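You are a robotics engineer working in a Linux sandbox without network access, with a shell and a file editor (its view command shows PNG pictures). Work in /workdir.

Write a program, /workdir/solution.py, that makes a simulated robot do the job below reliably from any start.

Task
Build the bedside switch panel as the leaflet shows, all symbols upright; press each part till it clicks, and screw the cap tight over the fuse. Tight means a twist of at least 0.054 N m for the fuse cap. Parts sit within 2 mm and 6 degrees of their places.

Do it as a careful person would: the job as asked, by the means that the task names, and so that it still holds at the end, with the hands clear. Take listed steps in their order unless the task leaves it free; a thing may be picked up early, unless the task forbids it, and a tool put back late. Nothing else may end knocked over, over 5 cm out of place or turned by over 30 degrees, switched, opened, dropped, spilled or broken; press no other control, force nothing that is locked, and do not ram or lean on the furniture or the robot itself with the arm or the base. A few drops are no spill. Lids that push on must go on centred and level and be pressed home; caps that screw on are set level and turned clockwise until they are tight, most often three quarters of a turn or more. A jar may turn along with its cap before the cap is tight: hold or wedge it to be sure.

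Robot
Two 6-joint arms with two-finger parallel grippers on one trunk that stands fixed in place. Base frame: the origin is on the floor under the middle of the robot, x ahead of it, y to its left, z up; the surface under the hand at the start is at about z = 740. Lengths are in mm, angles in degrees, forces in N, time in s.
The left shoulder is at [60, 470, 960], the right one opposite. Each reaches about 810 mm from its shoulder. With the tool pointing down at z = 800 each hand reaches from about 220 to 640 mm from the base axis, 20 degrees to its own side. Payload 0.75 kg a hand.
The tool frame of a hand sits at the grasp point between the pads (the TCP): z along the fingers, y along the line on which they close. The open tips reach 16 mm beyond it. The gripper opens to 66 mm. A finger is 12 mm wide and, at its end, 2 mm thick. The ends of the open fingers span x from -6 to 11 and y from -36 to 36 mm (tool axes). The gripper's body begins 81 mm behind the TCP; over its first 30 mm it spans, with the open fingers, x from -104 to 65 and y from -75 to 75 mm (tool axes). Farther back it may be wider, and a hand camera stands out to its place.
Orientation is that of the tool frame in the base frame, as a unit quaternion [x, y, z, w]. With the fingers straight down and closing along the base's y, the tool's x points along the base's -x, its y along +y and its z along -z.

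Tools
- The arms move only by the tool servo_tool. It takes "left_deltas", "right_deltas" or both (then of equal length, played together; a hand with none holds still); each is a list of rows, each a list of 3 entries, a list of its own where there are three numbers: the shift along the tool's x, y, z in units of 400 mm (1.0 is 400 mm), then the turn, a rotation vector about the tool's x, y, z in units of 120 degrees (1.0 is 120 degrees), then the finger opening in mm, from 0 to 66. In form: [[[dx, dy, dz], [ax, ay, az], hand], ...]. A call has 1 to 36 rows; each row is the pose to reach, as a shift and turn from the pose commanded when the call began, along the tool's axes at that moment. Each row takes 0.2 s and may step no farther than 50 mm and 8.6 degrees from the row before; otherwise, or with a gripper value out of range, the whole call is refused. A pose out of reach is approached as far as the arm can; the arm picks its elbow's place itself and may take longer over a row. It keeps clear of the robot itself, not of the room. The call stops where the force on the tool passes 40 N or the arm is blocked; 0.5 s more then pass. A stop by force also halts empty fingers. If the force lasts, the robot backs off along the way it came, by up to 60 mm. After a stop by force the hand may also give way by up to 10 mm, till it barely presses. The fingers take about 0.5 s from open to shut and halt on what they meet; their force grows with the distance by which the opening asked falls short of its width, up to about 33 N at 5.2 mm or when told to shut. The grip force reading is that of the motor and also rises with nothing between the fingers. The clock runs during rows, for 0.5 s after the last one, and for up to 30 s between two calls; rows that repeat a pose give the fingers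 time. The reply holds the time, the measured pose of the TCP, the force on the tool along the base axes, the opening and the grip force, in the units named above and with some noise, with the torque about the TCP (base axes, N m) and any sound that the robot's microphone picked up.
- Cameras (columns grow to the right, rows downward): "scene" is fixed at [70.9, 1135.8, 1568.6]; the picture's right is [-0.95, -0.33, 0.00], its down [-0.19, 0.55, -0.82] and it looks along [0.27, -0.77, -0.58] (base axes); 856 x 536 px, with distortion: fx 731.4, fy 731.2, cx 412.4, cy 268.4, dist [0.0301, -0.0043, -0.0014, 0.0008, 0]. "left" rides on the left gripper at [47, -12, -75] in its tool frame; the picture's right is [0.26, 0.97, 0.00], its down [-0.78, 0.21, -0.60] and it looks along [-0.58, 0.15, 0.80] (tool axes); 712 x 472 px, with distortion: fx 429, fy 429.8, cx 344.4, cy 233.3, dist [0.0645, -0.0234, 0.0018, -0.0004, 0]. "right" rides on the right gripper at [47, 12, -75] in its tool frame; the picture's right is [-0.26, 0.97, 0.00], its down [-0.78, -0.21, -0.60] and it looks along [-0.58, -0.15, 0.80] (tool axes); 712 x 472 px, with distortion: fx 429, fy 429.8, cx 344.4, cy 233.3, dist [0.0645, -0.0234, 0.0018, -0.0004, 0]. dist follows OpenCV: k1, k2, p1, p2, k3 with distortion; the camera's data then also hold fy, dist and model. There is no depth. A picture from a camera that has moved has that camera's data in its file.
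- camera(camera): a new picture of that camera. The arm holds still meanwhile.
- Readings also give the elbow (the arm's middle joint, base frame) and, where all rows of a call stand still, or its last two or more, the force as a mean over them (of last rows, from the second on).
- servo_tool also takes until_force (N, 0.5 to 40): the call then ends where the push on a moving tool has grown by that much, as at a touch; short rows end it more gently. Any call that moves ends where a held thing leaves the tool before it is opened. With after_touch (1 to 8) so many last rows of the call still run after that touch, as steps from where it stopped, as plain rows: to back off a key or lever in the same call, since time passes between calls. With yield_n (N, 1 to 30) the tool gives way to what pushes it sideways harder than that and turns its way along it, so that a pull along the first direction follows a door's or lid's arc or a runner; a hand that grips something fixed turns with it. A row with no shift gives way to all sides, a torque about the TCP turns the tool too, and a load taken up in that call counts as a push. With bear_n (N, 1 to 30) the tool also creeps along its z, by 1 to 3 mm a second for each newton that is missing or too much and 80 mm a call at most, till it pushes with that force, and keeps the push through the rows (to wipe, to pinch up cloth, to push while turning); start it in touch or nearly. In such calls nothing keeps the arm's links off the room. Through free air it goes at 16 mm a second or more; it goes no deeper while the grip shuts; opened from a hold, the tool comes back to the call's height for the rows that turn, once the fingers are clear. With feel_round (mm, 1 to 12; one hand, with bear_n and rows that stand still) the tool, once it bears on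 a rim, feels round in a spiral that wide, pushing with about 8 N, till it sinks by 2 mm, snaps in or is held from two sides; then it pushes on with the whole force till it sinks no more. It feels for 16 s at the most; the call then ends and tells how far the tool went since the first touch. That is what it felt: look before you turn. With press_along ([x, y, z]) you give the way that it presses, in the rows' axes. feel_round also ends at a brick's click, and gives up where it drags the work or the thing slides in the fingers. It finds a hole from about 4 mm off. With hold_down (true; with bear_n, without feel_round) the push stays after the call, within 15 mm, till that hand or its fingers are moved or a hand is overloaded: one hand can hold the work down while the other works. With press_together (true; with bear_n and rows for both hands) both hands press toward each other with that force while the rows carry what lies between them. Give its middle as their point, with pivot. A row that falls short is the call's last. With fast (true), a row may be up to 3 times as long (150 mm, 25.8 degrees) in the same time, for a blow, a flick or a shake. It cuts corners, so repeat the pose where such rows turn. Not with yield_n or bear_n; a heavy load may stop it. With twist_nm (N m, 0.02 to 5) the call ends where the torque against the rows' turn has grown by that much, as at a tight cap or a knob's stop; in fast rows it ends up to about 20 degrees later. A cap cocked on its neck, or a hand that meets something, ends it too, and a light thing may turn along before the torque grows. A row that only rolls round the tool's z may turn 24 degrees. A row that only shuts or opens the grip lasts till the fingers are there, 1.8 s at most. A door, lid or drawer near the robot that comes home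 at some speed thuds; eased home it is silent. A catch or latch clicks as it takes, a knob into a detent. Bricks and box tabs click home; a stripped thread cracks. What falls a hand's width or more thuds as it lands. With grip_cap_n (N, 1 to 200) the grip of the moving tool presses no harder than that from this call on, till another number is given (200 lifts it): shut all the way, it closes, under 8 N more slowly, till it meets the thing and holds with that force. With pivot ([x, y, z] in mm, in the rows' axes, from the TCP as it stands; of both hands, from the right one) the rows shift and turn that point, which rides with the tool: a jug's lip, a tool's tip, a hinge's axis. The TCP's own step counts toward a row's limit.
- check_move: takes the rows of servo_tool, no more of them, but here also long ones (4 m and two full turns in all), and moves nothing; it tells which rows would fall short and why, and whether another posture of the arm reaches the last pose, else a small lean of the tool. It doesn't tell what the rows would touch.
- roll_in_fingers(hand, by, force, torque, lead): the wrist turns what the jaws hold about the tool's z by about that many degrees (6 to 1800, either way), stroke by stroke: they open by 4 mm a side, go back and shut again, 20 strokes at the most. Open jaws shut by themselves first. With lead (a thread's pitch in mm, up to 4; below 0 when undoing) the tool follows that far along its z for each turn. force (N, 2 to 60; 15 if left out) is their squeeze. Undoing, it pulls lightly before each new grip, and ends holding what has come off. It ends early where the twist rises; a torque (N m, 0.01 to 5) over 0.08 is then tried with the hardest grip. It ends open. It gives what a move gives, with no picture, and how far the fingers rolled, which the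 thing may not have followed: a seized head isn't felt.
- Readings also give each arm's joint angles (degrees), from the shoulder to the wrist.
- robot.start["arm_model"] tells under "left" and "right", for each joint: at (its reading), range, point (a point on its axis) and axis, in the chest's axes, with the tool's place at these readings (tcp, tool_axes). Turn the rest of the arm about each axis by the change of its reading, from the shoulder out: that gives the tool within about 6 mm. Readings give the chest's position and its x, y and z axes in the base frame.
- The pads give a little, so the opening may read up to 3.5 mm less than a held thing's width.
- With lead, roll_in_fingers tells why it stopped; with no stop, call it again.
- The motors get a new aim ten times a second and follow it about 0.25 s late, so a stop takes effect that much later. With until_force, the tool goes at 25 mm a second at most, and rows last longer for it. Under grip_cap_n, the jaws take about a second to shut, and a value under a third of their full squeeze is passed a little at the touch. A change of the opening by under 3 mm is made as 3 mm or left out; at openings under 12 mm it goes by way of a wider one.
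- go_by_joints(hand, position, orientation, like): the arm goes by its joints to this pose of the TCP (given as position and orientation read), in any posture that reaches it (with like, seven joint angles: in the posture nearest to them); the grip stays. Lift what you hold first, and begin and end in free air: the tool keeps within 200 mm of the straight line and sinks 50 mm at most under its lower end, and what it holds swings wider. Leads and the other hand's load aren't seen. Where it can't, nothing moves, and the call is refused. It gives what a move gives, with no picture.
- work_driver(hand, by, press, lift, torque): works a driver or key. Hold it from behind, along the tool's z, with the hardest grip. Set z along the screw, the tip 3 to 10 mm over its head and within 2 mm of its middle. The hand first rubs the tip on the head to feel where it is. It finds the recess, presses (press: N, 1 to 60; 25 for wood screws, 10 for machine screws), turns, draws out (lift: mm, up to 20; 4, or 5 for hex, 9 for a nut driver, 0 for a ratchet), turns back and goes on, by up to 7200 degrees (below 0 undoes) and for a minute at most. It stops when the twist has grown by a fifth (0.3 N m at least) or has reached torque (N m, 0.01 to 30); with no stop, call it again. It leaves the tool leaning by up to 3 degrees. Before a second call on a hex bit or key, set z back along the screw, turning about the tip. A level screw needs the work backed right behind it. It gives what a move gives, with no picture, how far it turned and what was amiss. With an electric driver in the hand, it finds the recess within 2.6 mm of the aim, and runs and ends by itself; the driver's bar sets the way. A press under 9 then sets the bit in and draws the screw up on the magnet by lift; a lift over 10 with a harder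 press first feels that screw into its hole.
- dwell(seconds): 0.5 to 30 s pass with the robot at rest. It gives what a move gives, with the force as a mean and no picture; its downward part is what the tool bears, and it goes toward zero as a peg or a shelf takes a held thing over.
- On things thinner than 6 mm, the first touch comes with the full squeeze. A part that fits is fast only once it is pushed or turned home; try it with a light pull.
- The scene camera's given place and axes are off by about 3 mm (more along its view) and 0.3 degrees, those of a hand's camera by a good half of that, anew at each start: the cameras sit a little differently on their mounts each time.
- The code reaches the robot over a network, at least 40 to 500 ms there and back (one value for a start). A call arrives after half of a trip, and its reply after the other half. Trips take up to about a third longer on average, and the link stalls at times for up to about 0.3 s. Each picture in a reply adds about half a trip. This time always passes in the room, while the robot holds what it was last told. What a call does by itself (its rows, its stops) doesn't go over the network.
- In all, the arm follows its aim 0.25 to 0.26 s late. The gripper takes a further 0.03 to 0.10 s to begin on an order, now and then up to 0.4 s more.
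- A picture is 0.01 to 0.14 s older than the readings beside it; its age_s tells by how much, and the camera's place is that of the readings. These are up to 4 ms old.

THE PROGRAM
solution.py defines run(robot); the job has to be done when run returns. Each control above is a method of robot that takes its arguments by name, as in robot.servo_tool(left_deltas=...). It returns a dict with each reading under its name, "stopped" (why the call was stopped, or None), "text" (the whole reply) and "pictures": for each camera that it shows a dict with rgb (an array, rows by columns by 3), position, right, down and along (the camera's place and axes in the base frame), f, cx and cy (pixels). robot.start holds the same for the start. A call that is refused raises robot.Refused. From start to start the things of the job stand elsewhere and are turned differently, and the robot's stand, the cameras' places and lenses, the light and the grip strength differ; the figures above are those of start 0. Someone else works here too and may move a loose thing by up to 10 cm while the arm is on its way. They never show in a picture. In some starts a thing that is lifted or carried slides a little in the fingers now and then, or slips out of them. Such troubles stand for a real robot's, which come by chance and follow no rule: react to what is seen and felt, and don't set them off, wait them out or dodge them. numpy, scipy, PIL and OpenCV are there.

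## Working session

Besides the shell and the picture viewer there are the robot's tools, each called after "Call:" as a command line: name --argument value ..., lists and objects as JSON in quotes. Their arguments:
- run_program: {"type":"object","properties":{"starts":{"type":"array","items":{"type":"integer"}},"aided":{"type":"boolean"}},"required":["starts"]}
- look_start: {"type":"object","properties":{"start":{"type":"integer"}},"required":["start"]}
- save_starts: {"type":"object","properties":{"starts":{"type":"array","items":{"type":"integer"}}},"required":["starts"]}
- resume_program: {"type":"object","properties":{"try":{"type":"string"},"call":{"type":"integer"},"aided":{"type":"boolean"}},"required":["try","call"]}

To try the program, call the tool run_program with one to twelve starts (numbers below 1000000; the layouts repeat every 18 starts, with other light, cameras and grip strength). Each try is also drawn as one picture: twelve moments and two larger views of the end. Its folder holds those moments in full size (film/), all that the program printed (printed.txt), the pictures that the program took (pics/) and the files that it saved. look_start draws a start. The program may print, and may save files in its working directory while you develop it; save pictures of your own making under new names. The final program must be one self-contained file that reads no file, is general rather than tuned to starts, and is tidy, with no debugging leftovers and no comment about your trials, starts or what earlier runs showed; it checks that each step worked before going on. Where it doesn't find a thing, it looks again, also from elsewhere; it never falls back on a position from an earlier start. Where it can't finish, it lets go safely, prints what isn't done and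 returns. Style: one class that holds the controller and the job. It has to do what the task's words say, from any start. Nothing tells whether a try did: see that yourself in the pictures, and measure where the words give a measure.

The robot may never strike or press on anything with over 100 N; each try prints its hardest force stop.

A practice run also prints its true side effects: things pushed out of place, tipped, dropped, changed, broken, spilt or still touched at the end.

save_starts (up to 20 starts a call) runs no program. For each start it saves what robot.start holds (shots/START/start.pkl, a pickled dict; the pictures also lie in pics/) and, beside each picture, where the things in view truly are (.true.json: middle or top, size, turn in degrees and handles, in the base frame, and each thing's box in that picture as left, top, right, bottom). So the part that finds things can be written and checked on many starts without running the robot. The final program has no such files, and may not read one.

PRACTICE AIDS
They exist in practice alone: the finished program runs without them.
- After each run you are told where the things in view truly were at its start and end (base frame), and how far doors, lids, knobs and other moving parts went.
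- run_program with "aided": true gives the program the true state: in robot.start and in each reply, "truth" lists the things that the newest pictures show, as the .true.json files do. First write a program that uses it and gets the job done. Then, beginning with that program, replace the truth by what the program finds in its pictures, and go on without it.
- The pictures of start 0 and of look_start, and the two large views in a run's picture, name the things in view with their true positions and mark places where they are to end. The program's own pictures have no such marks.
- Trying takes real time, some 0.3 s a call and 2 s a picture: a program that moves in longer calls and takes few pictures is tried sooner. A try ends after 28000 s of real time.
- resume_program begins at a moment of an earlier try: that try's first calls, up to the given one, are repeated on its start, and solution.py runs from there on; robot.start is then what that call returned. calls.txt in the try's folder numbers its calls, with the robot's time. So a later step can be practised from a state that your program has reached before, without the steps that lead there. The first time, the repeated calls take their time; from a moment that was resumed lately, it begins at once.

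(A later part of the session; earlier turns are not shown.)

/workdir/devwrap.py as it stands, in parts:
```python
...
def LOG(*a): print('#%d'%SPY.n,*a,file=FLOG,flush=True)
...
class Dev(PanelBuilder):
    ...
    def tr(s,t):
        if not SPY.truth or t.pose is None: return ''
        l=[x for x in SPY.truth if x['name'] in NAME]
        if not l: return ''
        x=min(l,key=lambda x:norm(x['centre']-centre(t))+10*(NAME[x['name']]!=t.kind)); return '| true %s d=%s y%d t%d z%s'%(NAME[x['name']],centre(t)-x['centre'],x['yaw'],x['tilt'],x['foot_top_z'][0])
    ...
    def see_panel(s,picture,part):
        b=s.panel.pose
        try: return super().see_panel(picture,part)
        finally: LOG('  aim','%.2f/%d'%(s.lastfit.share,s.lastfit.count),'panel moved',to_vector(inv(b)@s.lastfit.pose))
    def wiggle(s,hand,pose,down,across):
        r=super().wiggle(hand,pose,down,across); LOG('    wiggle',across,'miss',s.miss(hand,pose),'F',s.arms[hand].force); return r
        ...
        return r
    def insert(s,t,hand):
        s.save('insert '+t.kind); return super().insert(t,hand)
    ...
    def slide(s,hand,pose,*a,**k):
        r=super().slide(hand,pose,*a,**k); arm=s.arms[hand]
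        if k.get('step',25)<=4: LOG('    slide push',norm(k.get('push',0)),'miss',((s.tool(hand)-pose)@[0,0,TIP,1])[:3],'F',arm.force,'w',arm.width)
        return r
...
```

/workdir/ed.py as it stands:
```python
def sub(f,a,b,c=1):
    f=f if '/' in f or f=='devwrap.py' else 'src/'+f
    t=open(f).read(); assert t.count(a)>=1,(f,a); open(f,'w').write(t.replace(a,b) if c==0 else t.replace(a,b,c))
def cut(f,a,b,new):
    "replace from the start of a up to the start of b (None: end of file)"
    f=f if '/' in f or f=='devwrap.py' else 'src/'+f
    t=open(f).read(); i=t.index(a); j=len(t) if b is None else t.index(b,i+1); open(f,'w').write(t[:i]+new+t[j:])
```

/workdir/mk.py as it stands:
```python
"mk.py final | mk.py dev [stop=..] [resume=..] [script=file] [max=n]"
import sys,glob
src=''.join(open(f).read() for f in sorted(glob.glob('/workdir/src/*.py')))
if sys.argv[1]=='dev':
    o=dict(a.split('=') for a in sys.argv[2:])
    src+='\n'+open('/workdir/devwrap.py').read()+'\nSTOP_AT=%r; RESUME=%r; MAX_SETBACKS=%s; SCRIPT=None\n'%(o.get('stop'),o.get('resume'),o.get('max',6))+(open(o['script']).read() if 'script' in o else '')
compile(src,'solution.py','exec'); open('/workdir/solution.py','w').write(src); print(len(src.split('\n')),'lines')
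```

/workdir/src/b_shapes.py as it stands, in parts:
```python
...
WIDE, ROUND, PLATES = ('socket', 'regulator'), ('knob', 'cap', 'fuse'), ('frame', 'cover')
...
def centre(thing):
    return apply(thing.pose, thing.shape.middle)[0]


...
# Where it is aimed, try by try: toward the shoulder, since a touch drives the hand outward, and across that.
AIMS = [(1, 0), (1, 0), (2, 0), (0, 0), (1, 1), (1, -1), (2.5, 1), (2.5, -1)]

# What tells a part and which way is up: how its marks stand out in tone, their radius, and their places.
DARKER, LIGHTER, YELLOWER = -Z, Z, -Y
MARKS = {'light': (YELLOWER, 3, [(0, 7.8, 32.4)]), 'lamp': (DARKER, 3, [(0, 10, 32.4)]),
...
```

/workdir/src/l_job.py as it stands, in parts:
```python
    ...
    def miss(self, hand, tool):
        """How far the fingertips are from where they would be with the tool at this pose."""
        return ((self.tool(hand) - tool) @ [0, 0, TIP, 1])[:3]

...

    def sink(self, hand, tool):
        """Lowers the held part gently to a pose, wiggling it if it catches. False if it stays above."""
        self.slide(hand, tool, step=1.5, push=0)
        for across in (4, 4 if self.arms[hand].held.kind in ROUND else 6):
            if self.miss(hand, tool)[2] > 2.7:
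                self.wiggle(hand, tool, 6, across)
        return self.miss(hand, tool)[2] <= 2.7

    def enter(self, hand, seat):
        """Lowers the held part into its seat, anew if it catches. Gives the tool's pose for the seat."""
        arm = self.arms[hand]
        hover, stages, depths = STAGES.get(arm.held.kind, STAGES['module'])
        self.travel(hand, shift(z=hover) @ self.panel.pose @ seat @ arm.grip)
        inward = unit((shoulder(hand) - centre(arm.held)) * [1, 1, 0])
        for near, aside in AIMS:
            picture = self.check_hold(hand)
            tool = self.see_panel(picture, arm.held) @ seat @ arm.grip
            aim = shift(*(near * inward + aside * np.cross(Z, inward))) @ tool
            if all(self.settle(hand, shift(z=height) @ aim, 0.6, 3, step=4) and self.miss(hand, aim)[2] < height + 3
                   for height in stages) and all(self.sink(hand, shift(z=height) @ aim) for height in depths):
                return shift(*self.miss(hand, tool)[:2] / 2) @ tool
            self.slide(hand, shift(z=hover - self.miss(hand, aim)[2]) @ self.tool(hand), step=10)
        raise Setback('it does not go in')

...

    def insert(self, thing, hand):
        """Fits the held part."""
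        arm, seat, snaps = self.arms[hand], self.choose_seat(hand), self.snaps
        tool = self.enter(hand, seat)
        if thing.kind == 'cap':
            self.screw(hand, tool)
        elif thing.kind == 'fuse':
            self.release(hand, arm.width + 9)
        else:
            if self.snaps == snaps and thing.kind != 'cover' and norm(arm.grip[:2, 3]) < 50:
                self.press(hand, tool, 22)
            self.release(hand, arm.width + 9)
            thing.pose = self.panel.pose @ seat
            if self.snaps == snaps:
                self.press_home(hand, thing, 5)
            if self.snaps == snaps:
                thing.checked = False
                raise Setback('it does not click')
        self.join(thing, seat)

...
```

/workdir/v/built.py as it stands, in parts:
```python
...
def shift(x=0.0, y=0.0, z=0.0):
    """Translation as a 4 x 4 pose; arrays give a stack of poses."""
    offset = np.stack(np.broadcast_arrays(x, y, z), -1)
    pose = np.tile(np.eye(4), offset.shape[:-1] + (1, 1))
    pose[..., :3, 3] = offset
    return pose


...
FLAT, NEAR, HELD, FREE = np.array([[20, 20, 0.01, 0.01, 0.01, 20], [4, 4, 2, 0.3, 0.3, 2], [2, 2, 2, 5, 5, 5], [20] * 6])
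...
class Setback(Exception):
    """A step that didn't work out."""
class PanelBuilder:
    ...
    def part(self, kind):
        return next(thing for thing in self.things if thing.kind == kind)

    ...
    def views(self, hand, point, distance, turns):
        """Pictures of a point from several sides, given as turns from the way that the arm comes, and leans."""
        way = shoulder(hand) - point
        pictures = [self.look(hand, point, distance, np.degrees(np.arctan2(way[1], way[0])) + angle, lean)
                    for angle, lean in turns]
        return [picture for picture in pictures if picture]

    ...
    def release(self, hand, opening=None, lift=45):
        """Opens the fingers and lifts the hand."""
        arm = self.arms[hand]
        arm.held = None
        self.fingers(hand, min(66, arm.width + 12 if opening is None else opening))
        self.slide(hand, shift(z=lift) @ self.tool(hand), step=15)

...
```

```bash
cd /workdir && cat src/e_look.py src/f_fit.py src/c_optics.py
```

```text
    # ------------------------------------------------------------ pictures

    def camera(self, picture):
        """True pose of the camera that took a picture."""
        if picture.hand not in self.arms:
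            return picture.given
        arm = self.arms[picture.hand]
        return true_tool(picture.hand, arm.errors, picture.q) @ arm.mount @ from_vector(arm.errors[10:])

    def snap(self, hand):
        return self.develop(hand, self.robot.camera(camera=hand)['pictures'][hand])

    def develop(self, hand, shot):
        """A picture freed of distortion, with a mask of what the fingers leave to be seen."""
        lens = np.array([[shot['f'], 0, shot['cx']], [0, shot['fy'], shot['cy']], [0, 0, 1]])
        rgb = cv2.undistort(np.float32(shot['rgb']) + 1, lens, np.array(shot['dist']))
        tone = np.float16(tones(rgb))
        picture = Record(hand=hand, lens=lens, rgb=np.uint8(blur(rgb, 0.6) * 0.996), tone=tone, given=given_camera(shot))
        packed = cache(lambda colour: cv2.dilate(np.uint8(255 * likeness(np.float32(tone), colour)), np.ones((3, 3))))
        picture.likes = lambda colour: packed(colour) / np.float32(255)
        picture.mask = cv2.erode(np.float32(rgb[..., 0] > 0.99), np.ones((9, 9)), borderValue=0)
        if hand in self.arms:
            arm = self.arms[hand]
            picture.q = inverse(hand, picture.given @ inv(arm.mount))
            for solid, side in product(FINGER, (-1, 1)):
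                corners = project(picture, arm.mount @ from_vector(arm.errors[10:]),
                                  (solid + arm.width / 2 * Y) * [1, side, 1])
                cv2.fillConvexPoly(picture.mask, cv2.convexHull(np.int32(corners)), 0)
            if not arm.held:
                picture.mask = cv2.erode(picture.mask, np.ones((21, 21)))
        return picture

    def look(self, hand, point, distance, bearing=None, lean=-10):
        """A picture of a point from about this distance, bearing and lean; None if the arm can't take one."""
        arm = self.arms[hand]
        bearings, leans = (grid.ravel() for grid in np.meshgrid(np.arange(0, 360, 15), np.arange(-30, 31, 10)))
        sight = apply(arm.mount, np.array([0, -0.25, 0.97]) * distance)[0]
        poses = tool_at(point, bearings, leans) @ shift(*(TIP * Z - sight))
        cost = self.effort(hand, poses, 66, self.terrain(), 20) + abs(leans - lean) / 30
        cost += abs(self.angles(hand, poses) - arm.q).sum(-1) / 300 if bearing is None \
            else abs(wrap(bearings - bearing)) / 40
        if not np.isfinite(cost).any():
            return None
        self.travel(hand, poses[np.nanargmin(cost)], 66)
        picture = self.snap(hand)
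        if arm.held:
            picture.mask *= 1 - self.covered(picture, [arm.held])
        return picture

    def survey(self, hand, skew=0):
        """Pictures of a hand's half of the table."""
        side = SIDE[hand]
        pictures = [self.look(hand, [x, side * y, TABLE], 340, 180 + side * (skew - (470 - y) / 12)) for x, y in SURVEY]
        return [picture for picture in pictures if picture]

    def views(self, hand, point, distance, turns):
        """Pictures of a point from several sides, given as turns from the way that the arm comes, and leans."""
        way = shoulder(hand) - point
        pictures = [self.look(hand, point, distance, np.degrees(np.arctan2(way[1], way[0])) + angle, lean)
                    for angle, lean in turns]
        return [picture for picture in pictures if picture]

    # ------------------------------------------------------------ fitting shapes to edges

    def seen_edges(self, picture, camera, thing, pose, others=()):
        """Indices of the edge points of a thing that nothing known hides from the camera."""
        shape = thing.shape
        ways = unit((inv(pose) @ camera)[:3, 3] - shape.points)
        facing = np.einsum('nfk,nk->nf', shape.faces, ways) > 0.03
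        rounded = (shape.faces[:, 0] * shape.faces[:, 1]).sum(-1) > 0.6
        index = np.nonzero((~rounded | (facing[:, 0] != facing[:, 1]))
                           & shows(picture, project(picture, camera, apply(pose, shape.points))))[0]
        for planes, place in [(shape.planes, pose)] + [(other.shape.planes, other.pose) for other in others]:
            move = inv(place) @ pose
            hits = cast(planes, apply(move, shape.points[index]), ways[index] @ move[:3, :3].T, 0.15)
            index = index[np.isinf(hits).all(1)]
        return index

    def match_edges(self, picture, camera, shape, pose, index, reach):
        """For edge points: how a small move of the thing shifts each across its edge, how far off the picture has
        that edge (pixels), and how distinct it is there."""
        points = apply(pose, shape.points[index])
        at = project(picture, camera, points)
        along = unit(project(picture, camera, points + 0.1 * shape.along[index] @ pose[:3, :3].T) - at)
        across = along @ [[0, 1], [-1, 0]]
        rates = np.stack([((project(picture, camera, points + 0.01 * axis) - at) * across).sum(-1) / 0.01
                          for axis in (X, Y, Z)], -1)
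        rates = np.c_[rates, np.radians(np.cross(points - pose[:3, 3], rates))]
        steps = np.arange(-int(2.5 * reach) - 3, int(2.5 * reach) + 3.1, 0.5)
        profile = sum(sample(picture.rgb, at[:, None] + steps[:, None] * across[:, None] + k * along[:, None])
                      for k in (-2, 0, 2)) / 3
        slope = norm(profile[:, 2:] - profile[:, :-2], axis=-1)
        low, peak, high, steps = slope[:, :-2], slope[:, 1:-1], slope[:, 2:], steps[2:-2]
        merit = (peak > low) * (peak >= high) * peak / (peak + 8) * np.exp(-0.3 * (steps / reach) ** 2)
        best = np.arange(len(at)), merit.argmax(1)
        low, peak, high = low[best], peak[best], high[best]
        offset = steps[best[1]] + np.clip(0.25 * (low - high) / np.minimum(low - 2 * peak + high, -1e-6), -1, 1)
        return rates, offset, (merit[best] > 0) * peak ** 2 / (peak ** 2 + 36)

    def fit(self, thing, pictures, freedom=FLAT, pose=None, others=(), reach=5.0):
        """Shifts and turns a thing's shape onto its edges in pictures. freedom: the spread allowed along and about
        x, y and z. Gives the pose, the share of edges met, their number and the fit's stiffness."""
        pose = start = thing.pose if pose is None else pose
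        cameras, stiff = [self.camera(picture) for picture in pictures], np.diag(1 / np.square(freedom))
        for count, reach in enumerate(np.geomspace(reach, 1, 9)):
            if count in (0, 5):
                seen = [self.seen_edges(p, c, thing, pose, others) for p, c in zip(pictures, cameras)]
            parts = [self.match_edges(p, c, thing.shape, pose, index, reach)
                     for p, c, index in zip(pictures, cameras, seen) if len(index)]
            if not parts:
                return Record(pose=start, share=0.0, count=0, stiff=stiff)
            rates, offset, weight = (np.concatenate(part) for part in zip(*parts))
            gone = np.r_[pose[:3, 3] - start[:3, 3], to_vector(pose @ inv(start))[3:]]
            step = np.zeros(6)
            for _ in range(4):
                pull = rates.T * weight / (1 + ((offset - rates @ step) / (0.6 * reach)) ** 2) / (2 * reach ** 2)
                step = np.linalg.solve(pull @ rates + stiff, pull @ offset - stiff @ gone)
            pose = shift(*pose[:3, 3]) @ from_vector(step) @ shift(*-pose[:3, 3]) @ pose
        return Record(pose=pose, share=(weight * (abs(offset) < 1.2)).mean(), count=len(weight), stiff=pull @ rates)

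# ---------------------------------------------------------------- pictures

FINGER = [np.array([(-7, 0.8, 16), (8, 0.8, 16), (-7, 3, 16), (8, 3, 16), (-21, 4, -55), (21, 5, -42), (-21, 20, -55),
                    (21, 26, -42)]),
          np.array([(18.5 + x, y, z - 53.5) for x, z in circle(10.7) for y in (6, 36)])]
# Against the mat: log of red over green, of blue over green, range of log brightness, share that glare may wash out.
TONES = {'mat': (0, 0, -0.7, 0.4, 0), 'dark': (0.16, 0.14, -0.7, 0, 0), 'sooty': (0.16, 0.14, -1.5, 0, 0),
         'black': (0.17, 0.12, -1.8, -0.4, 0), 'slate': (0.13, 0.16, -0.1, 0.4, 0), 'grey': (0.16, 0.14, 0.15, 0.55, 0),
         'steel': (0.17, 0.08, -0.2, 1.5, 0), 'white': (0.21, 0.05, 0.45, 1.5, 0.7), 'cream': (0.22, 0.02, 0, 1.5, 0.7),
         'pale': (0.21, 0.04, 0.3, 0.65, 0), 'gold': (0.48, -0.54, -0.6, 0.2, 0.2),
         'wood': (0.45, -0.29, -0.2, 0.5, 0.2), 'brown': (0.64, -0.27, -1, 0, 0.2), 'red': (1.5, 0, -0.6, 0.4, 0.7),
         'yellow': (0.37, -1.45, 0, 0.8, 0.7), 'green': (-0.78, -0.47, -0.5, 0.2, 0.6), 'blue': (-0.55, 0.62, -0.3, 0.5, 0.6)}
# How far a fit may shift and turn a shape, along and about x, y and z.
FLAT, NEAR, HELD, FREE = np.array([[20, 20, 0.01, 0.01, 0.01, 20], [4, 4, 2, 0.3, 0.3, 2], [2, 2, 2, 5, 5, 5], [20] * 6])


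def project(picture, camera, points):
    image = apply(inv(camera), points) @ picture.lens.T
    return image[..., :2] / np.maximum(image[..., 2:], 1)


def sample(image, pixels):
    pixels = np.float32(np.clip(pixels, -99, 9999))
    return np.float32(cv2.remap(image, pixels[..., 0], pixels[..., 1], cv2.INTER_LINEAR))


def shows(picture, pixels):
    return sample(picture.mask, pixels[None])[0] > 0.9


def blur(image, sigma):
    return cv2.GaussianBlur(image, (0, 0), sigma)


def given_camera(shot):
    pose = shift(*shot['position'])
    pose[:3, :3] = Rotation.from_matrix(np.transpose([shot['right'], shot['down'], shot['along']])).as_matrix()
    return pose


def tones(rgb):
    """Hue and brightness of each pixel against those of the green mat near it."""
    red, green, blue = np.moveaxis(np.log(blur(rgb, 0.8) + 6), -1, 0)
    tone = np.dstack([red - green, blue - green, (red + green + blue) / 3])
    few = tone[4::8, 4::8]
    greenish = (abs(few[..., 0] + few[..., 1] + 0.32) < 0.13) & (abs(few[..., 0] - few[..., 1] + 0.07) < 0.25)
    usual = np.median(np.vstack([few[greenish & (few[..., 2] > 3.7)], [(-0.19, -0.12, 4.65)] * 20]), 0)
    weight = np.float32(likeness(few - usual, 'mat'))[..., None]
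    near = (blur((few - usual) * weight, 10) / (blur(weight, 10)[..., None] + 0.05))
    return np.float32(tone - usual - cv2.resize(near, tone.shape[1::-1]))


def likeness(tone, colour, shade=0.0):
    """From 0 to 1: how well tones suit a colour; shade allows for darker faces."""
    red, blue, low, high, wash = TONES[colour]
    gap, fade = tone[..., :2] - np.float32([red, blue]), np.float32([0.17 - red, 0.1 - blue])
    if wash:
        gap = (gap - np.clip(gap @ fade / (fade @ fade), 0, wash)[..., None] * fade) / (1 + wash)
    excess = tone[..., 2] - np.clip(tone[..., 2], low - shade, high)
    return np.exp(-200 * (gap[..., 0] ** 2 + gap[..., 1] ** 2) - 35 * excess ** 2)


def square(point, reach):
    return point[0] - reach, point[0] + reach, point[1] - reach, point[1] + reach


# ---------------------------------------------------------------- the work area

AREA = (255, 690, -620, 600)
MAP_X, MAP_Y = np.arange(100, 900, 2.5), np.arange(-800, 800, 2.5)
SURVEY = [(340, 0), (570, 10), (590, 180), (340, 130), (340, 260), (590, 350), (340, 390), (340, 520), (580, 510)]
PANEL_VIEWS = [(270, -70, -10), (200, -20, 10), (200, 25, -25), (240, 70, -10)]  # distance, turn, lean
FINGER_POINTS = np.array([(x, y, z) for z, xs, ys in ((16, (-6, 0.5, 7), (0, 3)), (6, (-8, 1, 11), (0, 6)),
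                                                      (-6, (-11, 2, 15), (0, 9)), (-22, (-14, 2, 19), (0, 14)))
                          for x in xs for y in ys], float)
BODY_POINTS = np.array([(x, y, -81) for x in (-104, -70, -36, 0, 33, 65) for y in (-75, -38, 0, 38, 75)]
                       + [(x, y, -45) for x in (-20, 35) for y in (-56, -30, 30, 56)], float)


def cells(points):
    """Indices of points in a map of the work area."""
    return tuple(np.clip(np.round((points[..., k] - axis[0]) / 2.5).astype(int), 0, len(axis) - 1)
                 for k, axis in enumerate((MAP_X, MAP_Y)))


def stamp(things):
    """Map of the heights of these things."""
    heights = np.zeros((len(MAP_X), len(MAP_Y)), np.float32)
    solids = [apply(thing.pose, solid) for thing in things for _, solid in thing.shape.solids]
    for corners in sorted(solids, key=lambda corners: corners[:, 2].max()):
        cv2.fillConvexPoly(heights, cv2.convexHull(np.int32(cells(corners)[::-1]).T.copy()), corners[:, 2].max() - TABLE)
    return heights


def spread(heights, reach):
    size = 2 * round(reach / 2.5) + 1
    return cv2.dilate(heights, cv2.getStructuringElement(cv2.MORPH_ELLIPSE, (size, size)))


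def lowest(poses, points, heights):
    """How far the lowest of some points that ride on each pose stays above a map."""
    places = apply(poses, points)
    return (places[..., 2] - TABLE - heights[cells(places)]).min(-1)


def finger_points(opening):
    points = FINGER_POINTS + opening / 2 * Y
    return np.vstack([points, points * [1, -1, 1]])


def foot_points(shape):
    """Points all over the box round a shape."""
    return np.array(list(product(*(np.linspace(low, high, int((high - low) / 20) + 2)
                                   for low, high in zip(shape.corners.min(0), shape.corners.max(0))))))


class Setback(Exception):
    """A step that didn't work out."""
```

```bash
cd /workdir && cat src/h_search.py src/i_map.py
```

```text
    # ------------------------------------------------------------ finding things by their colours

    def flatten(self, picture, image, xs, ys, height):
        """An image that belongs to a picture, as it falls on a level grid."""
        grid = np.array([[0, xs[1] - xs[0], xs[0]], [ys[1] - ys[0], 0, ys[0]], [0, 0, TABLE + height], [0, 0, 1]])
        return cv2.warpPerspective(image, picture.lens @ inv(self.camera(picture))[:3] @ grid, (len(ys), len(xs)),
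                                   flags=cv2.INTER_LINEAR | cv2.WARP_INVERSE_MAP)

    def covered(self, picture, things):
        """Mask of the pixels that these things cover."""
        mask, camera = np.zeros_like(picture.mask), self.camera(picture)
        for thing in things:
            corners = apply(thing.pose, thing.shape.corners)
            if apply(inv(camera), corners)[:, 2].min() > 10:
                cv2.fillConvexPoly(mask, cv2.convexHull(np.int32(project(picture, camera, corners))), 1)
        return mask

    def search(self, thing, pictures, region, others=(), odd=False, yaws=None):
        """Likely poses of a part in a region (x from, x to, y from, y to) as (score, pose), best first."""
        kind, shape = thing.kind, thing.shape
        step = np.clip(shape.radius / 10, 1.2, 4)
        half = int((shape.radius + 10) / step)
        span = np.arange(-half, half + 1) * step
        xs, ys = (np.arange(low + span[0], high - span[0], step) for low, high in (region[:2], region[2:]))
        pictures = [p for p in pictures if self.flatten(p, p.mask, xs[::4], ys[::4], 0).any()]
        masks = [p.mask * (1 - self.covered(p, [o for o in others if o.kind not in FLOORS])) for p in pictures]
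        floors = [self.covered(p, [o for o in others if o.kind in FLOORS]) for p in pictures]

        @cache
        def layer(colour, height):
            total, seen = np.full((2, len(xs), len(ys)), 0.01, np.float32) * np.float32([0.3, 1])[:, None, None]
            for picture, mask, floor in zip(pictures, masks, floors):
                likes = picture.likes(colour)
                if colour == 'mat' and floor.any():
                    likes = np.maximum(likes, floor * np.max([picture.likes(c) for c in ('gold', 'wood', 'slate')], 0))
                likes = self.flatten(picture, mask * likes, xs, ys, height)
                if ys[-1] > self.brim:
                    pale = self.flatten(picture, mask * picture.likes('pale'), xs, ys, height) * (ys > self.brim)
                    likes = np.maximum(likes, pale) if colour == 'mat' else likes * (1 - pale)
                total += likes
                seen += self.flatten(picture, mask, xs, ys, height)
            return total / seen

        def share(group, angle):
            spin = cv2.getRotationMatrix2D((half, half), float(angle), 1)
            return sum(cv2.filter2D(image, -1, cv2.warpAffine(np.float32(spots), spin, spots.shape))
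                       for spots, image in group)[half:-half, half:-half]

        found = []
        for rest, lift in product(rests(thing, odd), (0, 10) if kind in ROUND or odd and kind in MODULES else (0,)):
            heights, solids = top_view(shape, rest, span, span)
            colours, levels = np.array([colour for colour, _ in shape.solids])[solids], np.round(heights / 5) * 5 + lift
            ring = abs(ndimage.distance_transform_edt(heights < 0) * step - 6) < 3.5
            groups = [[(ring / ring.sum(), np.maximum(layer('mat', lift), layer('mat', levels.max())))]]
            for colour in set(colours[heights > 0]):
                own = (colours == colour) & (heights > 0)
                spots = [own & (levels == level) for level in set(levels[own])]
                spots = [spot for spot in spots if spot.sum() > 0.15 * own.sum()]
                groups.append([(spot / np.sum(spots), layer(colour, levels[spot][0])) for spot in spots])
            angles = np.arange(0, 360, 4 if shape.radius > 50 else 10) if yaws is None else yaws
            angles = angles[:1] if kind in ROUND and rest[2, 2] > 0.99 else angles
            scores = np.array([np.prod([share(group, angle) + 0.15 for group in groups], 0) for angle in angles])
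            best = scores.max(0) ** (1 / len(groups)) - 0.15
            for i, j in zip(*np.nonzero((best > 0.33) & (best == ndimage.maximum_filter(best, half)))):
                place = shift(xs[half + i], ys[half + j], TABLE + lift) @ turn('z', angles[scores[:, i, j].argmax()])
                trial = Record(shape=shape, pose=place @ rest)
                under = np.array([[*place[:2, 3], TABLE + 7]])
                gap = min((-depth_in(o.shape.planes, apply(inv(o.pose), under))[0] for o in others if o.kind in FLOORS),
                          default=99)
                borne = gap < (4 if lift else 14 if 0.5 < rest[2, 2] < 0.9 else np.inf)
                if borne and not any(overlap(trial, other) for other in others if other.shape.radius > shape.radius / 2):
                    found.append((best[i, j], trial.pose))
        return sorted(found, key=lambda item: -item[0])

    def others(self, thing, pose=None):
        """The other loose things whose places are known; with a pose, only those near it."""
        return [other for other in self.things if other is not thing and other.pose is not None and not other.fitted
                and (thing is not self.block or other.kind != 'fuse')
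                and (pose is None or norm(centre(other) - pose[:3, 3]) < 40 + thing.shape.radius + other.shape.radius)]

    def ribs(self, pose, pictures):
        """From -1 to 1: how the knob's look speaks for a pose. Its side is striped along its axis; its ends are plain."""
        lying, votes = abs(pose[2, 2]) < 0.5, []
        angles = np.arctan2(pose[2, 1], pose[2, 0]) + np.linspace(-1, 1, 25) * (0.6 if lying else np.pi)
        rings = [(11, 4), (11, 7), (11, 10)] if lying else [(radius, 15 * (pose[2, 2] > 0)) for radius in (6, 7, 8)]
        points = np.array([prism(radius * np.c_[np.cos(angles), np.sin(angles)], z) for radius, z in rings])
        for picture in pictures:
            pixels = project(picture, self.camera(picture), apply(pose, points))
            if shows(picture, pixels.reshape(-1, 2)).all():
                light = np.log(sample(picture.rgb, pixels).mean(-1) + 6)
                stripes, rest = np.diff(light.mean(0)).std(), np.diff(light - light.mean(0)).std()
                votes.append(np.clip((stripes - 2 * rest) / 0.04 if lying else 0.6 - stripes / 0.12, -1, 1))
        return np.mean(votes) if votes else 0.0

    def fit_near(self, thing, pictures, pose):
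        """Fits a lying thing near a pose; a big one, whose parallel edges can mislead, from several beginnings."""
        others = self.others(thing, pose)
        best = self.fit(thing, pictures, FLAT, pose, others, reach=6)
        for x, y, yaw in sorted(product((0, -9, 9), (0, -9, 9), (0, -6, 6)), key=norm)[1:]:
            if best.share > 0.8 or thing.shape.radius < 50 or len(pictures) > 3:
                break
            fit = self.fit(thing, pictures, FLAT, pose @ shift(x, y) @ turn('z', yaw), others, reach=7)
            best = max(best, fit, key=lambda fit: fit.share * min(fit.count, 100))
        if thing.kind == 'knob':
            best.share += 0.2 * self.ribs(best.pose, pictures)
        return best

    def trials(self, thing, pictures, region, odd=False, slack=0.0):
        """Poses that colours and edges speak for, as (merit, pose), best first; slack lets in poorer ones."""
        trials = []
        for score, pose in self.search(thing, pictures, region, self.others(thing), odd)[:20]:
            if trials and max(merit for merit, _ in trials) > score + 1.7 + slack:
                break
            fit = self.fit_near(thing, pictures, pose)
            if fit.count > 10 and fit.share > 0.45 - slack / 8:
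                trials.append((score + 2 * fit.share, fit.pose))
        return sorted(trials, key=lambda trial: -trial[0])

    def find(self, thing, pictures, region, odd=False):
        """Gives a thing its likeliest pose in a region. False if none is good enough."""
        if thing.kind == 'fuse' and not thing.fallen:
            return self.find(self.block, pictures, np.add(region, (-50, 50, -50, 50))) and self.find_fuse(pictures)
        trials = self.trials(thing, pictures, region, odd)
        if not trials:
            return False
        last, thing.pose = thing.pose, trials[0][1]
        if thing.known and last is not None:
            twins = thing.pose @ symmetries(thing)
            probes = [[0, 0], [0 if thing.kind in ROUND else 20, 0], [0, 20], [1, 1]]
            gaps = norm((twins - last) @ probes, axis=1).max(1)
            thing.pose, thing.known = twins[gaps.argmin()], gaps.min() < 8
        else:
            thing.known = False
        return True

    def share_out(self, pictures):
        """Finds all the modules that are not yet fitted, each at a place of its own."""
        things = [thing for thing in self.parts if thing.kind in MODULES and not thing.fitted]
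        for thing in things:
            thing.pose, thing.known, thing.checked = None, False, False
        trials = [(merit, row, pose) for row, thing in enumerate(things)
                  for merit, pose in self.trials(thing, pictures, AREA, thing.fallen, 0.6)]
        places, poses, merits = [], {}, np.zeros((len(things), len(trials)))
        for merit, row, pose in sorted(trials, key=lambda trial: -trial[0]):
            places.append(apply(pose, things[row].shape.middle)[0])
            column = (norm(np.subtract(places, places[-1]), axis=1) < 27).argmax()
            if not merits[row, column]:
                merits[row, column], poses[row, column] = merit, pose
        for row, column in zip(*linear_sum_assignment(merits, maximize=True)):
            things[row].pose = poses.get((row, column))

    def find_fuse(self, pictures):
        """Tells at which end of its block the fuse stands."""
        fuse = self.part('fuse')
        fit = max((self.fit(fuse, pictures, FLAT * [0.03, 0.03, 1, 1, 1, 0.001], self.block.pose @ shift(0, y, 4),
                            [self.block], reach=3) for y in (-44, 44)), key=lambda fit: fit.share * (fit.count > 10))
        if fit.share > 0.22:
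            fuse.pose = fit.pose
        return fit.share > 0.22

    def read_face(self, thing, picture):
        """Tells by its marks which part a thing is and which way round it lies. False if they don't show."""
        camera, tone, readings = self.camera(picture), np.float32(picture.tone), []
        alike = next(group for group in (NARROW, WIDE, [thing.kind]) if thing.kind in group)
        flips = symmetries(thing)
        twins = [part for part in self.parts if part.kind in alike and not part.fitted]
        for twin, pose in product(twins, thing.pose @ flips):
            way, size, places = MARKS[twin.kind]
            places, outward = np.array(places), -1 if thing.kind in ROUND else 1
            disc = prism([*circle(0.45 * size), *circle(0.85 * size)], 0)
            face = prism([*circle(5.5), *circle(7.5)], 0) if thing.kind in ROUND \
                else box(np.linspace(-7, 7, 5), np.linspace(-18, 18, 13), places[:1, 2])
            face, marks = (project(picture, camera, apply(pose, points))
                           for points in (face, np.vstack(places[:, None] + disc)))
            if outward * unit(camera[:3, 3] - pose[:3, 3]) @ pose[:3, 2] > 0.4 and shows(picture, marks).all():
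                plain = np.median(sample(tone, face[None])[0, shows(picture, face)], 0)
                stand_out = (sample(tone, marks[None])[0].mean(0) - plain) @ way
                colour = twin.shape.solids[-1][0]
                suits = likeness(np.r_[plain[:2], TONES[colour][3]], colour) > 0.03
                readings.append((stand_out * suits + 1e-6 * (twin is thing), twin, pose))
        if not readings:
            return False
        value, twin, pose = max(readings, key=lambda reading: reading[0])
        if thing.kind in ROUND:
            thing.pose, thing.known = pose if value > 0.2 else pose @ flips[1], True
        elif value > max(0.05, 2 * max((v for v, t, p in readings if t is twin and p is not pose), default=np.inf)):
            thing.pose, thing.known, thing.checked = twin.pose, twin.known, twin.checked
            twin.pose, twin.known, twin.checked = pose, True, True
        else:
            return False
        return True

    # ------------------------------------------------------------ free room and reach

    def find_brim(self, pictures):
        """Where, on the left, the green mat gives way to the pale table beside it."""
        xs = np.arange(*AREA[:2], 10)
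        mat = np.max([self.flatten(p, p.likes('mat') * p.mask, xs, MAP_Y, 0) > 0.3 for p in pictures], 0)
        return MAP_Y[mat.mean(0) > 0.3].max() - 25

    def carve(self, pictures):
        """Lowers the bound on the height of unknown things wherever a picture sees past it to the table."""
        known = self.others(None)
        for picture in pictures:
            mat = np.maximum(picture.likes('mat') > 0.3, cv2.dilate(self.covered(picture, known), np.ones((9, 9))))
            mat = cv2.morphologyEx(np.float32(mat), cv2.MORPH_CLOSE, np.ones((5, 5))) * picture.mask
            table = cv2.morphologyEx(np.maximum(mat, picture.likes('white') > 0.2), cv2.MORPH_CLOSE, np.ones((15, 15)))
            self.mat |= self.flatten(picture, mat, MAP_X, MAP_Y, 0) > 0.5
            for height in range(0, 80, 8):
                free = self.flatten(picture, mat, MAP_X, MAP_Y, height) > 0.5
                free |= (self.flatten(picture, table * picture.mask, MAP_X, MAP_Y, height) > 0.5) & (MAP_Y > self.brim)
                self.clutter[free] = np.minimum(self.clutter[free], height)
        self.clutter[:(self.mat.mean(1) > 0.3).argmax() + 4] = 0  # the table ends where the mat does

    def terrain(self, without=None):
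        """Maps of how high things stand: as they are, and spread by a finger's and by a hand's margin."""
        leaflet = np.float32(np.clip(2.5 * (MAP_X - 750), 0, 300))[:, None]
        heights = np.maximum(np.maximum(self.clutter, leaflet), stamp(self.others(without)))
        return Record(heights=heights, near=spread(heights, 5), wide=spread(heights, 20))

    def room(self, hand, poses):
        """By about how many degrees the arm stays within its bounds at these poses; below zero where it can't."""
        q = self.angles(hand, poses)
        room = np.minimum(q - JOINT_RANGE[0], JOINT_RANGE[1] - q).min(-1)
        for barred in self.arms[hand].barred:
            room = np.minimum(room, np.nan_to_num(abs(q - barred).max(-1), nan=99) - 7)
        return np.nan_to_num(np.minimum(room, (body_gap(hand, forward(hand, q)) - 14) / 1.5), nan=-99)

    def effort(self, hand, poses, openings=None, terrain=None, margin=0.0):
        """How awkward each tool pose is for an arm: inf if it is out of reach or, given a terrain, blocked."""
        lean = np.degrees(np.arccos(np.clip(-poses[..., 2, 2], -1, 1)))
        cost = np.where(lean < 50, (lean / 70) ** 2, np.inf)
        if terrain:
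            for opening in np.unique(openings):
                some = np.isfinite(cost) & (openings == opening)
                body = lowest(poses[some], BODY_POINTS, terrain.wide) - margin
                tight, near = (lowest(poses[some], finger_points(opening), heights) - margin
                               for heights in (terrain.heights, terrain.near))
                cost[some] += np.where((body > 6) & (tight > 1), np.exp(-body.clip(0) / 12) + 0.6 * (near < 1), np.inf)
        some = np.isfinite(cost)
        room = np.minimum(self.room(hand, poses[some]), self.room(hand, shift(z=50) @ poses[some]) + 3)
        cost[some] += np.where(room > 2, 1.5 * np.exp(-room.clip(0) / 9), np.inf)
        return cost
```

```bash
cd /workdir && cat > p1.py <<'EOF'
from ed import *
cut('l_job.py','    def sink(self','    def enter(self','''    def sink(self, hand, tool):
        """Lowers the held part gently to a pose, wiggling it if it catches. False if it stays above."""
        self.slide(hand, tool, step=1.5, push=0)
        for down, across in WIGGLES.get(self.arms[hand].held.kind, WIGGLES['module']):
            above = self.miss(hand, tool)[2]
            if above > 2.7 and down > 3:
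                self.wiggle(hand, tool, down, across)
            elif above > 2.7:
                self.wiggle(hand, shift(z=above - 0.5) @ tool, down, across)
                self.slide(hand, tool, step=1.5, push=0)
        return self.miss(hand, tool)[2] <= 2.7

''')
sub('l_job.py','for near, aside in AIMS:','for near, aside in AIMS[:None if arm.held.kind in ROUND else 8]:')
sub('l_job.py','''            self.release(hand, arm.width + 9)
        else:''','''            self.release(hand, arm.width + 9)
            self.check_fuse(hand)
        else:''')
sub('l_job.py','''    def insert(self, thing, hand):''','''    def check_fuse(self, hand):
        """Looks whether the fuse stands in its holder."""
        fuse = self.part('fuse')
        fuse.pose = self.panel.pose @ fuse.seat
        for angle in (0, -40, 40):
            for picture in self.views(hand, centre(fuse), 150, [(angle, -20)]):
                seated = self.see_panel(picture, fuse) @ fuse.seat
                fit = self.fit(fuse, [picture], NEAR / 4, seated, [self.panel], reach=3)
                if fit.count > 8 and fit.share > 0.4:
                    return
        fuse.fallen, fuse.checked = True, False
        raise Setback('it is not in its holder')

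    def insert(self, thing, hand):''')
cut('b_shapes.py','AIMS = [','\n# What tells a part','''AIMS = [(1.2, 0), (1.8, -0.5), (2, 0.5), (0.3, 0), (1, -1.2), (1, 1.2), (2.7, -1), (2.7, 1),
        (1.5, 0), (3, 0), (0, -1), (0, 1), (1.8, -2), (1.8, 2), (-0.8, 0), (1.5, -0.5)]
# The forces down and across with which it is wiggled where it catches.
WIGGLES = {'module': [(6, 4), (6, 6)], 'fuse': [(2, 4), (3, 5)], 'cap': [(2, 4), (6, 4), (6, 4)],
           'knob': [(2, 4), (3, 6), (6, 5)]}
''')
sub('./devwrap.py','''    def insert(s,t,hand):''','''    def check_fuse(s,hand):
        try: super().check_fuse(hand)
        finally: LOG('  check fuse %.2f/%d'%(s.lastfit.share,s.lastfit.count),s.tr(s.part('fuse')))
    def insert(s,t,hand):''')
EOF
python3 p1.py && python3 mk.py dev max=10 && cat sm.py lg.sh
```

```text
1914 lines
"sm.py run...: one-line story of each run"
import sys,re,glob
for pat in sys.argv[1:]:
  for d in sorted(glob.glob('/workdir/runs/'+pat+'*')):
    out=[]; last=None; L=open(d+'/log.txt').read().split('\n'); takes=0; F=0
    for i,l in enumerate(L):
        m=re.match(r'#(\d+) +(.*)',l)
        if not m: continue
        n,t=m.groups()
        if t.startswith('==== take'): out.append('+')
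        elif t.startswith('===='): out.append(' %s@%s'%(t.split()[1][:5],n))
        elif t.startswith('heard'):
            f=re.search(r'F \[\S+ \S+ (\S+)\] w (\S+)',L[i+1]); out.append('(%s%s)'%(t[7:].replace('snap',''),'%.0f%s'%(float(f[1]),'p'*(float(f[2])<1)) if f else ''))
        elif t.startswith('STOPPED'): out.append('[STOP@%s]'%n)
        elif t.startswith('!!'): out.append('[!%s@%s]'%(t.split('Setback:')[-1].strip()[:28],n))
        elif t.startswith('CRASH'): out.append('[CRASH@%s]'%n)
        elif t.startswith('observe') and ' False ' in t: out.append('[gone %s@%s]'%(t.split()[1][:5],n))
        elif t.startswith('drag'): pass
    print(d.split('/')[-1]+':',''.join(out),re.findall(r'real \d+ sim \d+',L[-2])[:1])
#!/bin/bash
# lg.sh run [from] [to] [pattern]
awk -F'[# ]' -v a=${2:-0} -v b=${3:-99999} '!/^#/ || ($2>=a && $2<=b)' runs/$1/log.txt | grep -v "  find" | grep -E "${4:-.}" | cut -c1-${W:-150}
```

Call:
resume_program --try "046_start7" --call 642 --aided true

```text
start 7: the program crashed; ended at 1013 s after 0 calls; force stops 0; side effects: none; picture: runs/052_start7/film.png
truly, at the start (base frame, mm): switch panel base middle [600.0, -77.0, 766.0], turned -88.0 degrees; fuse middle [418.0, -411.0, 756.0], turned -72.0 degrees; grid frame middle [566.0, 184.0, 745.0], turned 130.0 degrees; light switch middle [317.0, 103.0, 751.0], turned 95.0 degrees; light switch middle [348.0, -322.0, 751.0], turned -111.0 degrees; lamp switch middle [390.0, 104.0, 751.0], turned 98.0 degrees; cooling switch middle [332.0, 31.0, 751.0], turned 0.0 degrees; fan regulator middle [329.0, -209.0, 761.0], turned 126.0 degrees; socket module middle [323.0, -36.0, 755.0], turned -92.0 degrees; charger module middle [437.0, -164.0, 751.0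], turned 83.0 degrees; privacy switch middle [407.0, -24.0, 751.0], turned 106.0 degrees; housekeeping switch middle [421.0, -98.0, 751.0], turned 121.0 degrees; fuse holder middle [389.0, 181.0, 751.0], turned -41.0 degrees; fuse cap middle [558.0, -222.0, 748.0], turned -115.0 degrees; cover plate middle [606.0, -339.0, 745.0], turned -117.0 degrees; regulator knob middle [542.0, -332.0, 757.0], turned -112.0 degrees
truly, at the end (base frame, mm): switch panel base middle [371.0, -44.0, 766.0], turned -84.0 degrees; fuse middle [418.0, -411.0, 756.0], turned -72.0 degrees; grid frame middle [371.0, -44.0, 793.0], turned -84.0 degrees; light switch middle [402.0, -7.0, 795.0], turned -84.0 degrees; light switch middle [400.0, 16.0, 795.0], turned -85.0 degrees; lamp switch middle [404.0, -29.0, 795.0], turned -84.0 degrees; cooling switch middle [407.0, -51.0, 795.0], turned -84.0 degrees; fan regulator middle [410.0, -85.0, 798.0], turned -84.0 degrees; socket module middle [331.0, -3.0, 793.0], turned -84.0 degrees; charger module middle [335.0, -36.0, 793.0], turned -84.0 degrees; privacy switch middle [337.0, -59.0, 795.0], turned -84.0 degrees; housekeeping switch middle [339.0, -81.0, 795.0], turned -84.0 degrees; fuse holder middle [342.0, -103.0, 795.0], turned -84.0 degrees; fuse cap middle [558.0, -222.0, 748.0], turned -115.0 degrees; cover plate middle [371.0, -44.0, 799.0], turned -84.0 degrees; regulator knob middle [460.0, -275.0, 747.0], turned -167.0 degrees
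Traceback (most recent call last):
  File "solution.py", line 1904, in run
    else: J=Dev(SPY)
            ~~~^^^^^
  File "solution.py", line 564, in __init__
    arm.mount = inv(arm.read) @ given_camera(robot.start['pictures'][hand])
                                             ~~~~~~~~~~~~~~~~~~~~~~~^^^^^^
KeyError: 'left'
```

```bash
cd /workdir && python3 mk.py dev max=10 resume=046_start7/ck_642.pkl
```

```text
1914 lines
```

Call:
resume_program --try "046_start7" --call 642 --aided true

```text
start 7: the program ran to its end; ended at 1343 s after 236 calls; force stops 0; side effects: none; picture: runs/053_start7/film.png
truly, at the start (base frame, mm): switch panel base middle [600.0, -77.0, 766.0], turned -88.0 degrees; fuse middle [418.0, -411.0, 756.0], turned -72.0 degrees; grid frame middle [566.0, 184.0, 745.0], turned 130.0 degrees; light switch middle [317.0, 103.0, 751.0], turned 95.0 degrees; light switch middle [348.0, -322.0, 751.0], turned -111.0 degrees; lamp switch middle [390.0, 104.0, 751.0], turned 98.0 degrees; cooling switch middle [332.0, 31.0, 751.0], turned 0.0 degrees; fan regulator middle [329.0, -209.0, 761.0], turned 126.0 degrees; socket module middle [323.0, -36.0, 755.0], turned -92.0 degrees; charger module middle [437.0, -164.0, 751.0], turned 83.0 degrees; privacy switch middle [407.0, -24.0, 751.0], turned 106.0 degrees; housekeeping switch middle [421.0, -98.0, 751.0], turned 121.0 degrees; fuse holder middle [389.0, 181.0, 751.0], turned -41.0 degrees; fuse cap middle [558.0, -222.0, 748.0], turned -115.0 degrees; cover plate middle [606.0, -339.0, 745.0], turned -117.0 degrees; regulator knob middle [542.0, -332.0, 757.0], turned -112.0 degrees
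truly, at the end (base frame, mm): switch panel base middle [370.0, -44.0, 766.0], turned -84.0 degrees; housekeeping switch middle [339.0, -82.0, 795.0], turned -84.0 degrees; fuse holder middle [341.0, -104.0, 795.0], turned -84.0 degrees; fuse cap middle [341.0, -104.0, 818.0], turned 96.0 degrees; cover plate middle [370.0, -44.0, 799.0], turned -84.0 degrees; breakfast box left front ear middle [362.0, 508.0, 741.0], turned to -0.0 degrees (shut 90.0, open 0.0); vane middle [377.0, -638.0, 778.0], turned -90.0 degrees; fuse block middle [376.0, -424.0, 745.0], turned -71.0 degrees; breakfast box left side middle [362.0, 620.0, 741.0], turned to 0.0 degrees (shut 90.0, open 0.0); vane middle [377.0, -682.0, 778.0], turned -90.0 degrees; vane middle [457.0, -638.0, 778.0], turned -90.0 degrees; pickle pot middle [425.0, 367.0, 759.0], turned -89.0 degrees; breakfast box front wall middle [489.0, 508.0, 741.0], turned to -0.0 degrees (shut 90.0, open 0.0); breakfast box wall top middle [489.0, 479.0, 741.0], turned to -0.0 degrees (shut 90.0, open 0.0); breakfast box inner wall middle [489.0, 451.0, 741.0], turned to -0.0 degrees (shut 90.0, open 0.0); vane middle [457.0, -682.0, 778.0], turned -90.0 degrees
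truly, parts that move: breakfast box left front ear turns from 90 (shut) to 0 (open) degrees: -0 at the start, -0 to -0 on the way, -0 at the end; breakfast box left side turns from 90 (shut) to 0 (open) degrees: 0 at the start, 0 to 0 on the way, 0 at the end; breakfast box front wall turns from 90 (shut) to 0 (open) degrees: -0 at the start, -0 to -0 on the way, -0 at the end; breakfast box wall top turns from 90 (shut) to 0 (open) degrees: -0 at the start, -0 to -0 on the way, -0 at the end; breakfast box inner wall turns from 90 (shut) to 0 (open) degrees: -0 at the start, -0 to -0 on the way, -0 at the end
The panel is built.
```

```bash
cd /workdir && python3 sm.py 053 && W=140 ./lg.sh 053_start7 642 740; grep FINAL runs/053_start7/log.txt
```

```text
053_start7:  inser@650 cap@665++ inser@706 turn@715 knob@850 inser@857(33) clear@874 end@878 end@878 ['real 356 sim 1343']
#642   plan fuse right lean 25 q [-3.0 31.0 108.0 27.0 58.0 -133.0] -> None 0.2s
#644   observe block True 0.96/33 [392.5 -425.1 0.0] y-71.4 t0.0  moved 1.1 0.1 | true fuse d=[-25.5 -14.1 -11.0] y-72 t0 z744.0
#644   observe fuse True 0.96/33 [434.4 -411.3 4.0] y-71.4 t0.0  moved 0.7 63.2 | true fuse d=[16.4 -0.3 0.5] y-72 t0 z744.0
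#644   plan fuse right lean 25 q [-3.0 31.0 108.0 27.0 58.0 -132.0] -> None 0.2s
#650 ==== insert fuse real 8 sim 1026
#652   hold fuse w 3.6 0.74/32 [0.6 1.3 -0.1 1.8 -0.7 -0.8] | true fuse d=[13.7 2.3 0.1] y-57 t1 z824.0
#652   aim 0.82/492 panel moved [-1.5 -0.3 1.0 -0.2 0.0 0.3]
#653     slide push 0.0 miss [1.2 -1.6 -0.6] F [6.6 5.6 -3.6] w 3.6
#654     slide push 0.0 miss [0.2 -1.0 -0.5] F [-1.9 -1.7 0.3] w 3.6
#655     slide push 0.0 miss [-0.0 -0.9 -0.4] F [-2.8 -2.5 -0.3] w 3.6
#656     slide push 0.0 miss [1.4 0.4 2.6] F [-3.0 -3.9 6.0] w 3.6
#657     slide push 0.0 miss [1.4 0.7 5.0] F [0.0 -2.7 9.0] w 3.6
#658     wiggle 4 miss [-1.3 -0.2 0.4] F [-2.8 -3.3 3.2]
#659     slide push 0.0 miss [0.5 0.6 0.0] F [1.2 0.2 2.6] w 3.6
#660     slide push 0.0 miss [0.2 0.8 -0.2] F [1.2 1.5 3.8] w 3.6
#661     slide push 0.0 miss [0.0 1.0 -0.3] F [-0.7 1.0 3.4] w 3.6
#665   aim 0.77/803 panel moved [1.1 0.9 0.6 0.1 0.1 -0.1]
#665   check fuse 0.81/30 | true fuse d=[14.1 1.0 0.1] y-62 t0 z798.0
#665 ==== cap real 28 sim 1048
#665   plan cap right lean 0 q [26.0 58.0 53.0 -1.0 73.0 145.0] -> [419.8 -328.2 8.8] y-60.0 t90.0 7.2s
#667   observe cap True 0.61/79 [580.9 -226.0 8.8] y-27.1 t90.0  moved 19.1 179.6 | true cap d=[14.4 0.3 0.8] y-115 t88 z735.0
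#667   plan cap right lean 0 q [26.0 58.0 53.0 -1.0 73.0 144.0] -> [398.4 -250.6 8.8] y100.0 t90.0 6.7s
#673   observe cap True 0.72/223 [581.2 -226.0 8.8] y-27.0 t90.0 known moved 0.3 0.1 | true cap d=[14.7 0.3 0.8] y-115 t88 z735.0
#673   plan cap right lean 0 q [26.0 58.0 53.0 -1.0 73.0 -36.0] -> [419.8 -328.2 8.8] y-60.0 t90.0 8.1s
#675   observe cap True 0.87/79 [581.8 -225.5 8.8] y-27.5 t90.0 known moved 0.7 0.5 | true cap d=[15.3 0.9 0.8] y-115 t88 z735.0
#680   hold cap w 18.2 0.68/39 [-1.3 0.5 2.0 1.7 -0.2 2.4] | true cap d=[16.1 0.8 2.5] y-150 t90 z761.0
#683     slide push 0.0 miss [0.3 -0.5 2.9] F [-8.4 -4.7 15.8] w 18.2
#685 ==== take cap real 84 sim 1098
#685   plan cap right lean 49 q [47.0 41.0 108.0 -55.0 66.0 147.0] -> [415.0 -320.0 0.0] y160.0 t0.0 6.9s
#687   observe cap True 0.72/78 [420.6 -329.3 8.8] y-62.9 t90.0 known moved 0.8 2.9 | true cap d=[16.3 1.1 0.8] y-150 t88 z735.0
#695   hold cap w 16.3 0.72/66 [-0.0 0.4 0.1 -1.0 -0.4 0.3] | true cap d=[17.5 3.1 -0.2] y116 t2 z762.0
#698     slide push 0.0 miss [0.6 0.7 0.4] F [-3.9 -2.6 6.4] w 16.3
#700 ==== take cap real 115 sim 1128
#700   plan cap right lean 0 q [23.0 28.0 113.0 -1.0 42.0 14.0] -> None 0.1s
#702   observe cap True 0.55/77 [414.9 -321.9 0.0] y161.0 t0.0 known moved 2.6 1.0 | true cap d=[16.9 1.1 0.5] y114 t0 z740.0
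#706 ==== insert cap real 121 sim 1138
#708   hold cap w 16.3 0.63/66 [-0.3 0.1 -1.4 -3.5 -1.6 -0.1] | true cap d=[14.1 1.4 -0.8] y-85 t0 z832.0
#708   aim 0.82/358 panel moved [-0.9 -0.4 0.8 -0.0 -0.3 -0.0]
#709     slide push 0.0 miss [1.2 0.2 0.4] F [-4.8 -6.7 0.1] w 16.3
#710     slide push 0.0 miss [1.0 0.3 -0.6] F [5.8 7.8 -1.1] w 16.3
#711     slide push 0.0 miss [0.3 -0.9 -0.5] F [1.5 3.2 -3.9] w 16.3
#712     slide push 0.0 miss [-0.2 0.0 -1.1] F [0.8 1.1 2.3] w 16.3
#713     slide push 0.0 miss [-0.6 -0.2 -1.2] F [-2.5 -3.6 -2.7] w 16.3
#714     slide push 0.0 miss [0.1 0.7 0.8] F [-3.4 -2.9 -1.8] w 16.3
#715     slide push 0.0 miss [-0.2 0.3 0.8] F [0.0 0.8 3.5] w 16.3
#715 ==== turn cap real 134 sim 1150
#739   aim 0.77/136 panel moved [1.4 -0.9 0.8 -0.1 0.1 0.3]
#876 FINAL []
```

```bash
cd /workdir && python3 mk.py dev max=10
```

```text
1914 lines
```

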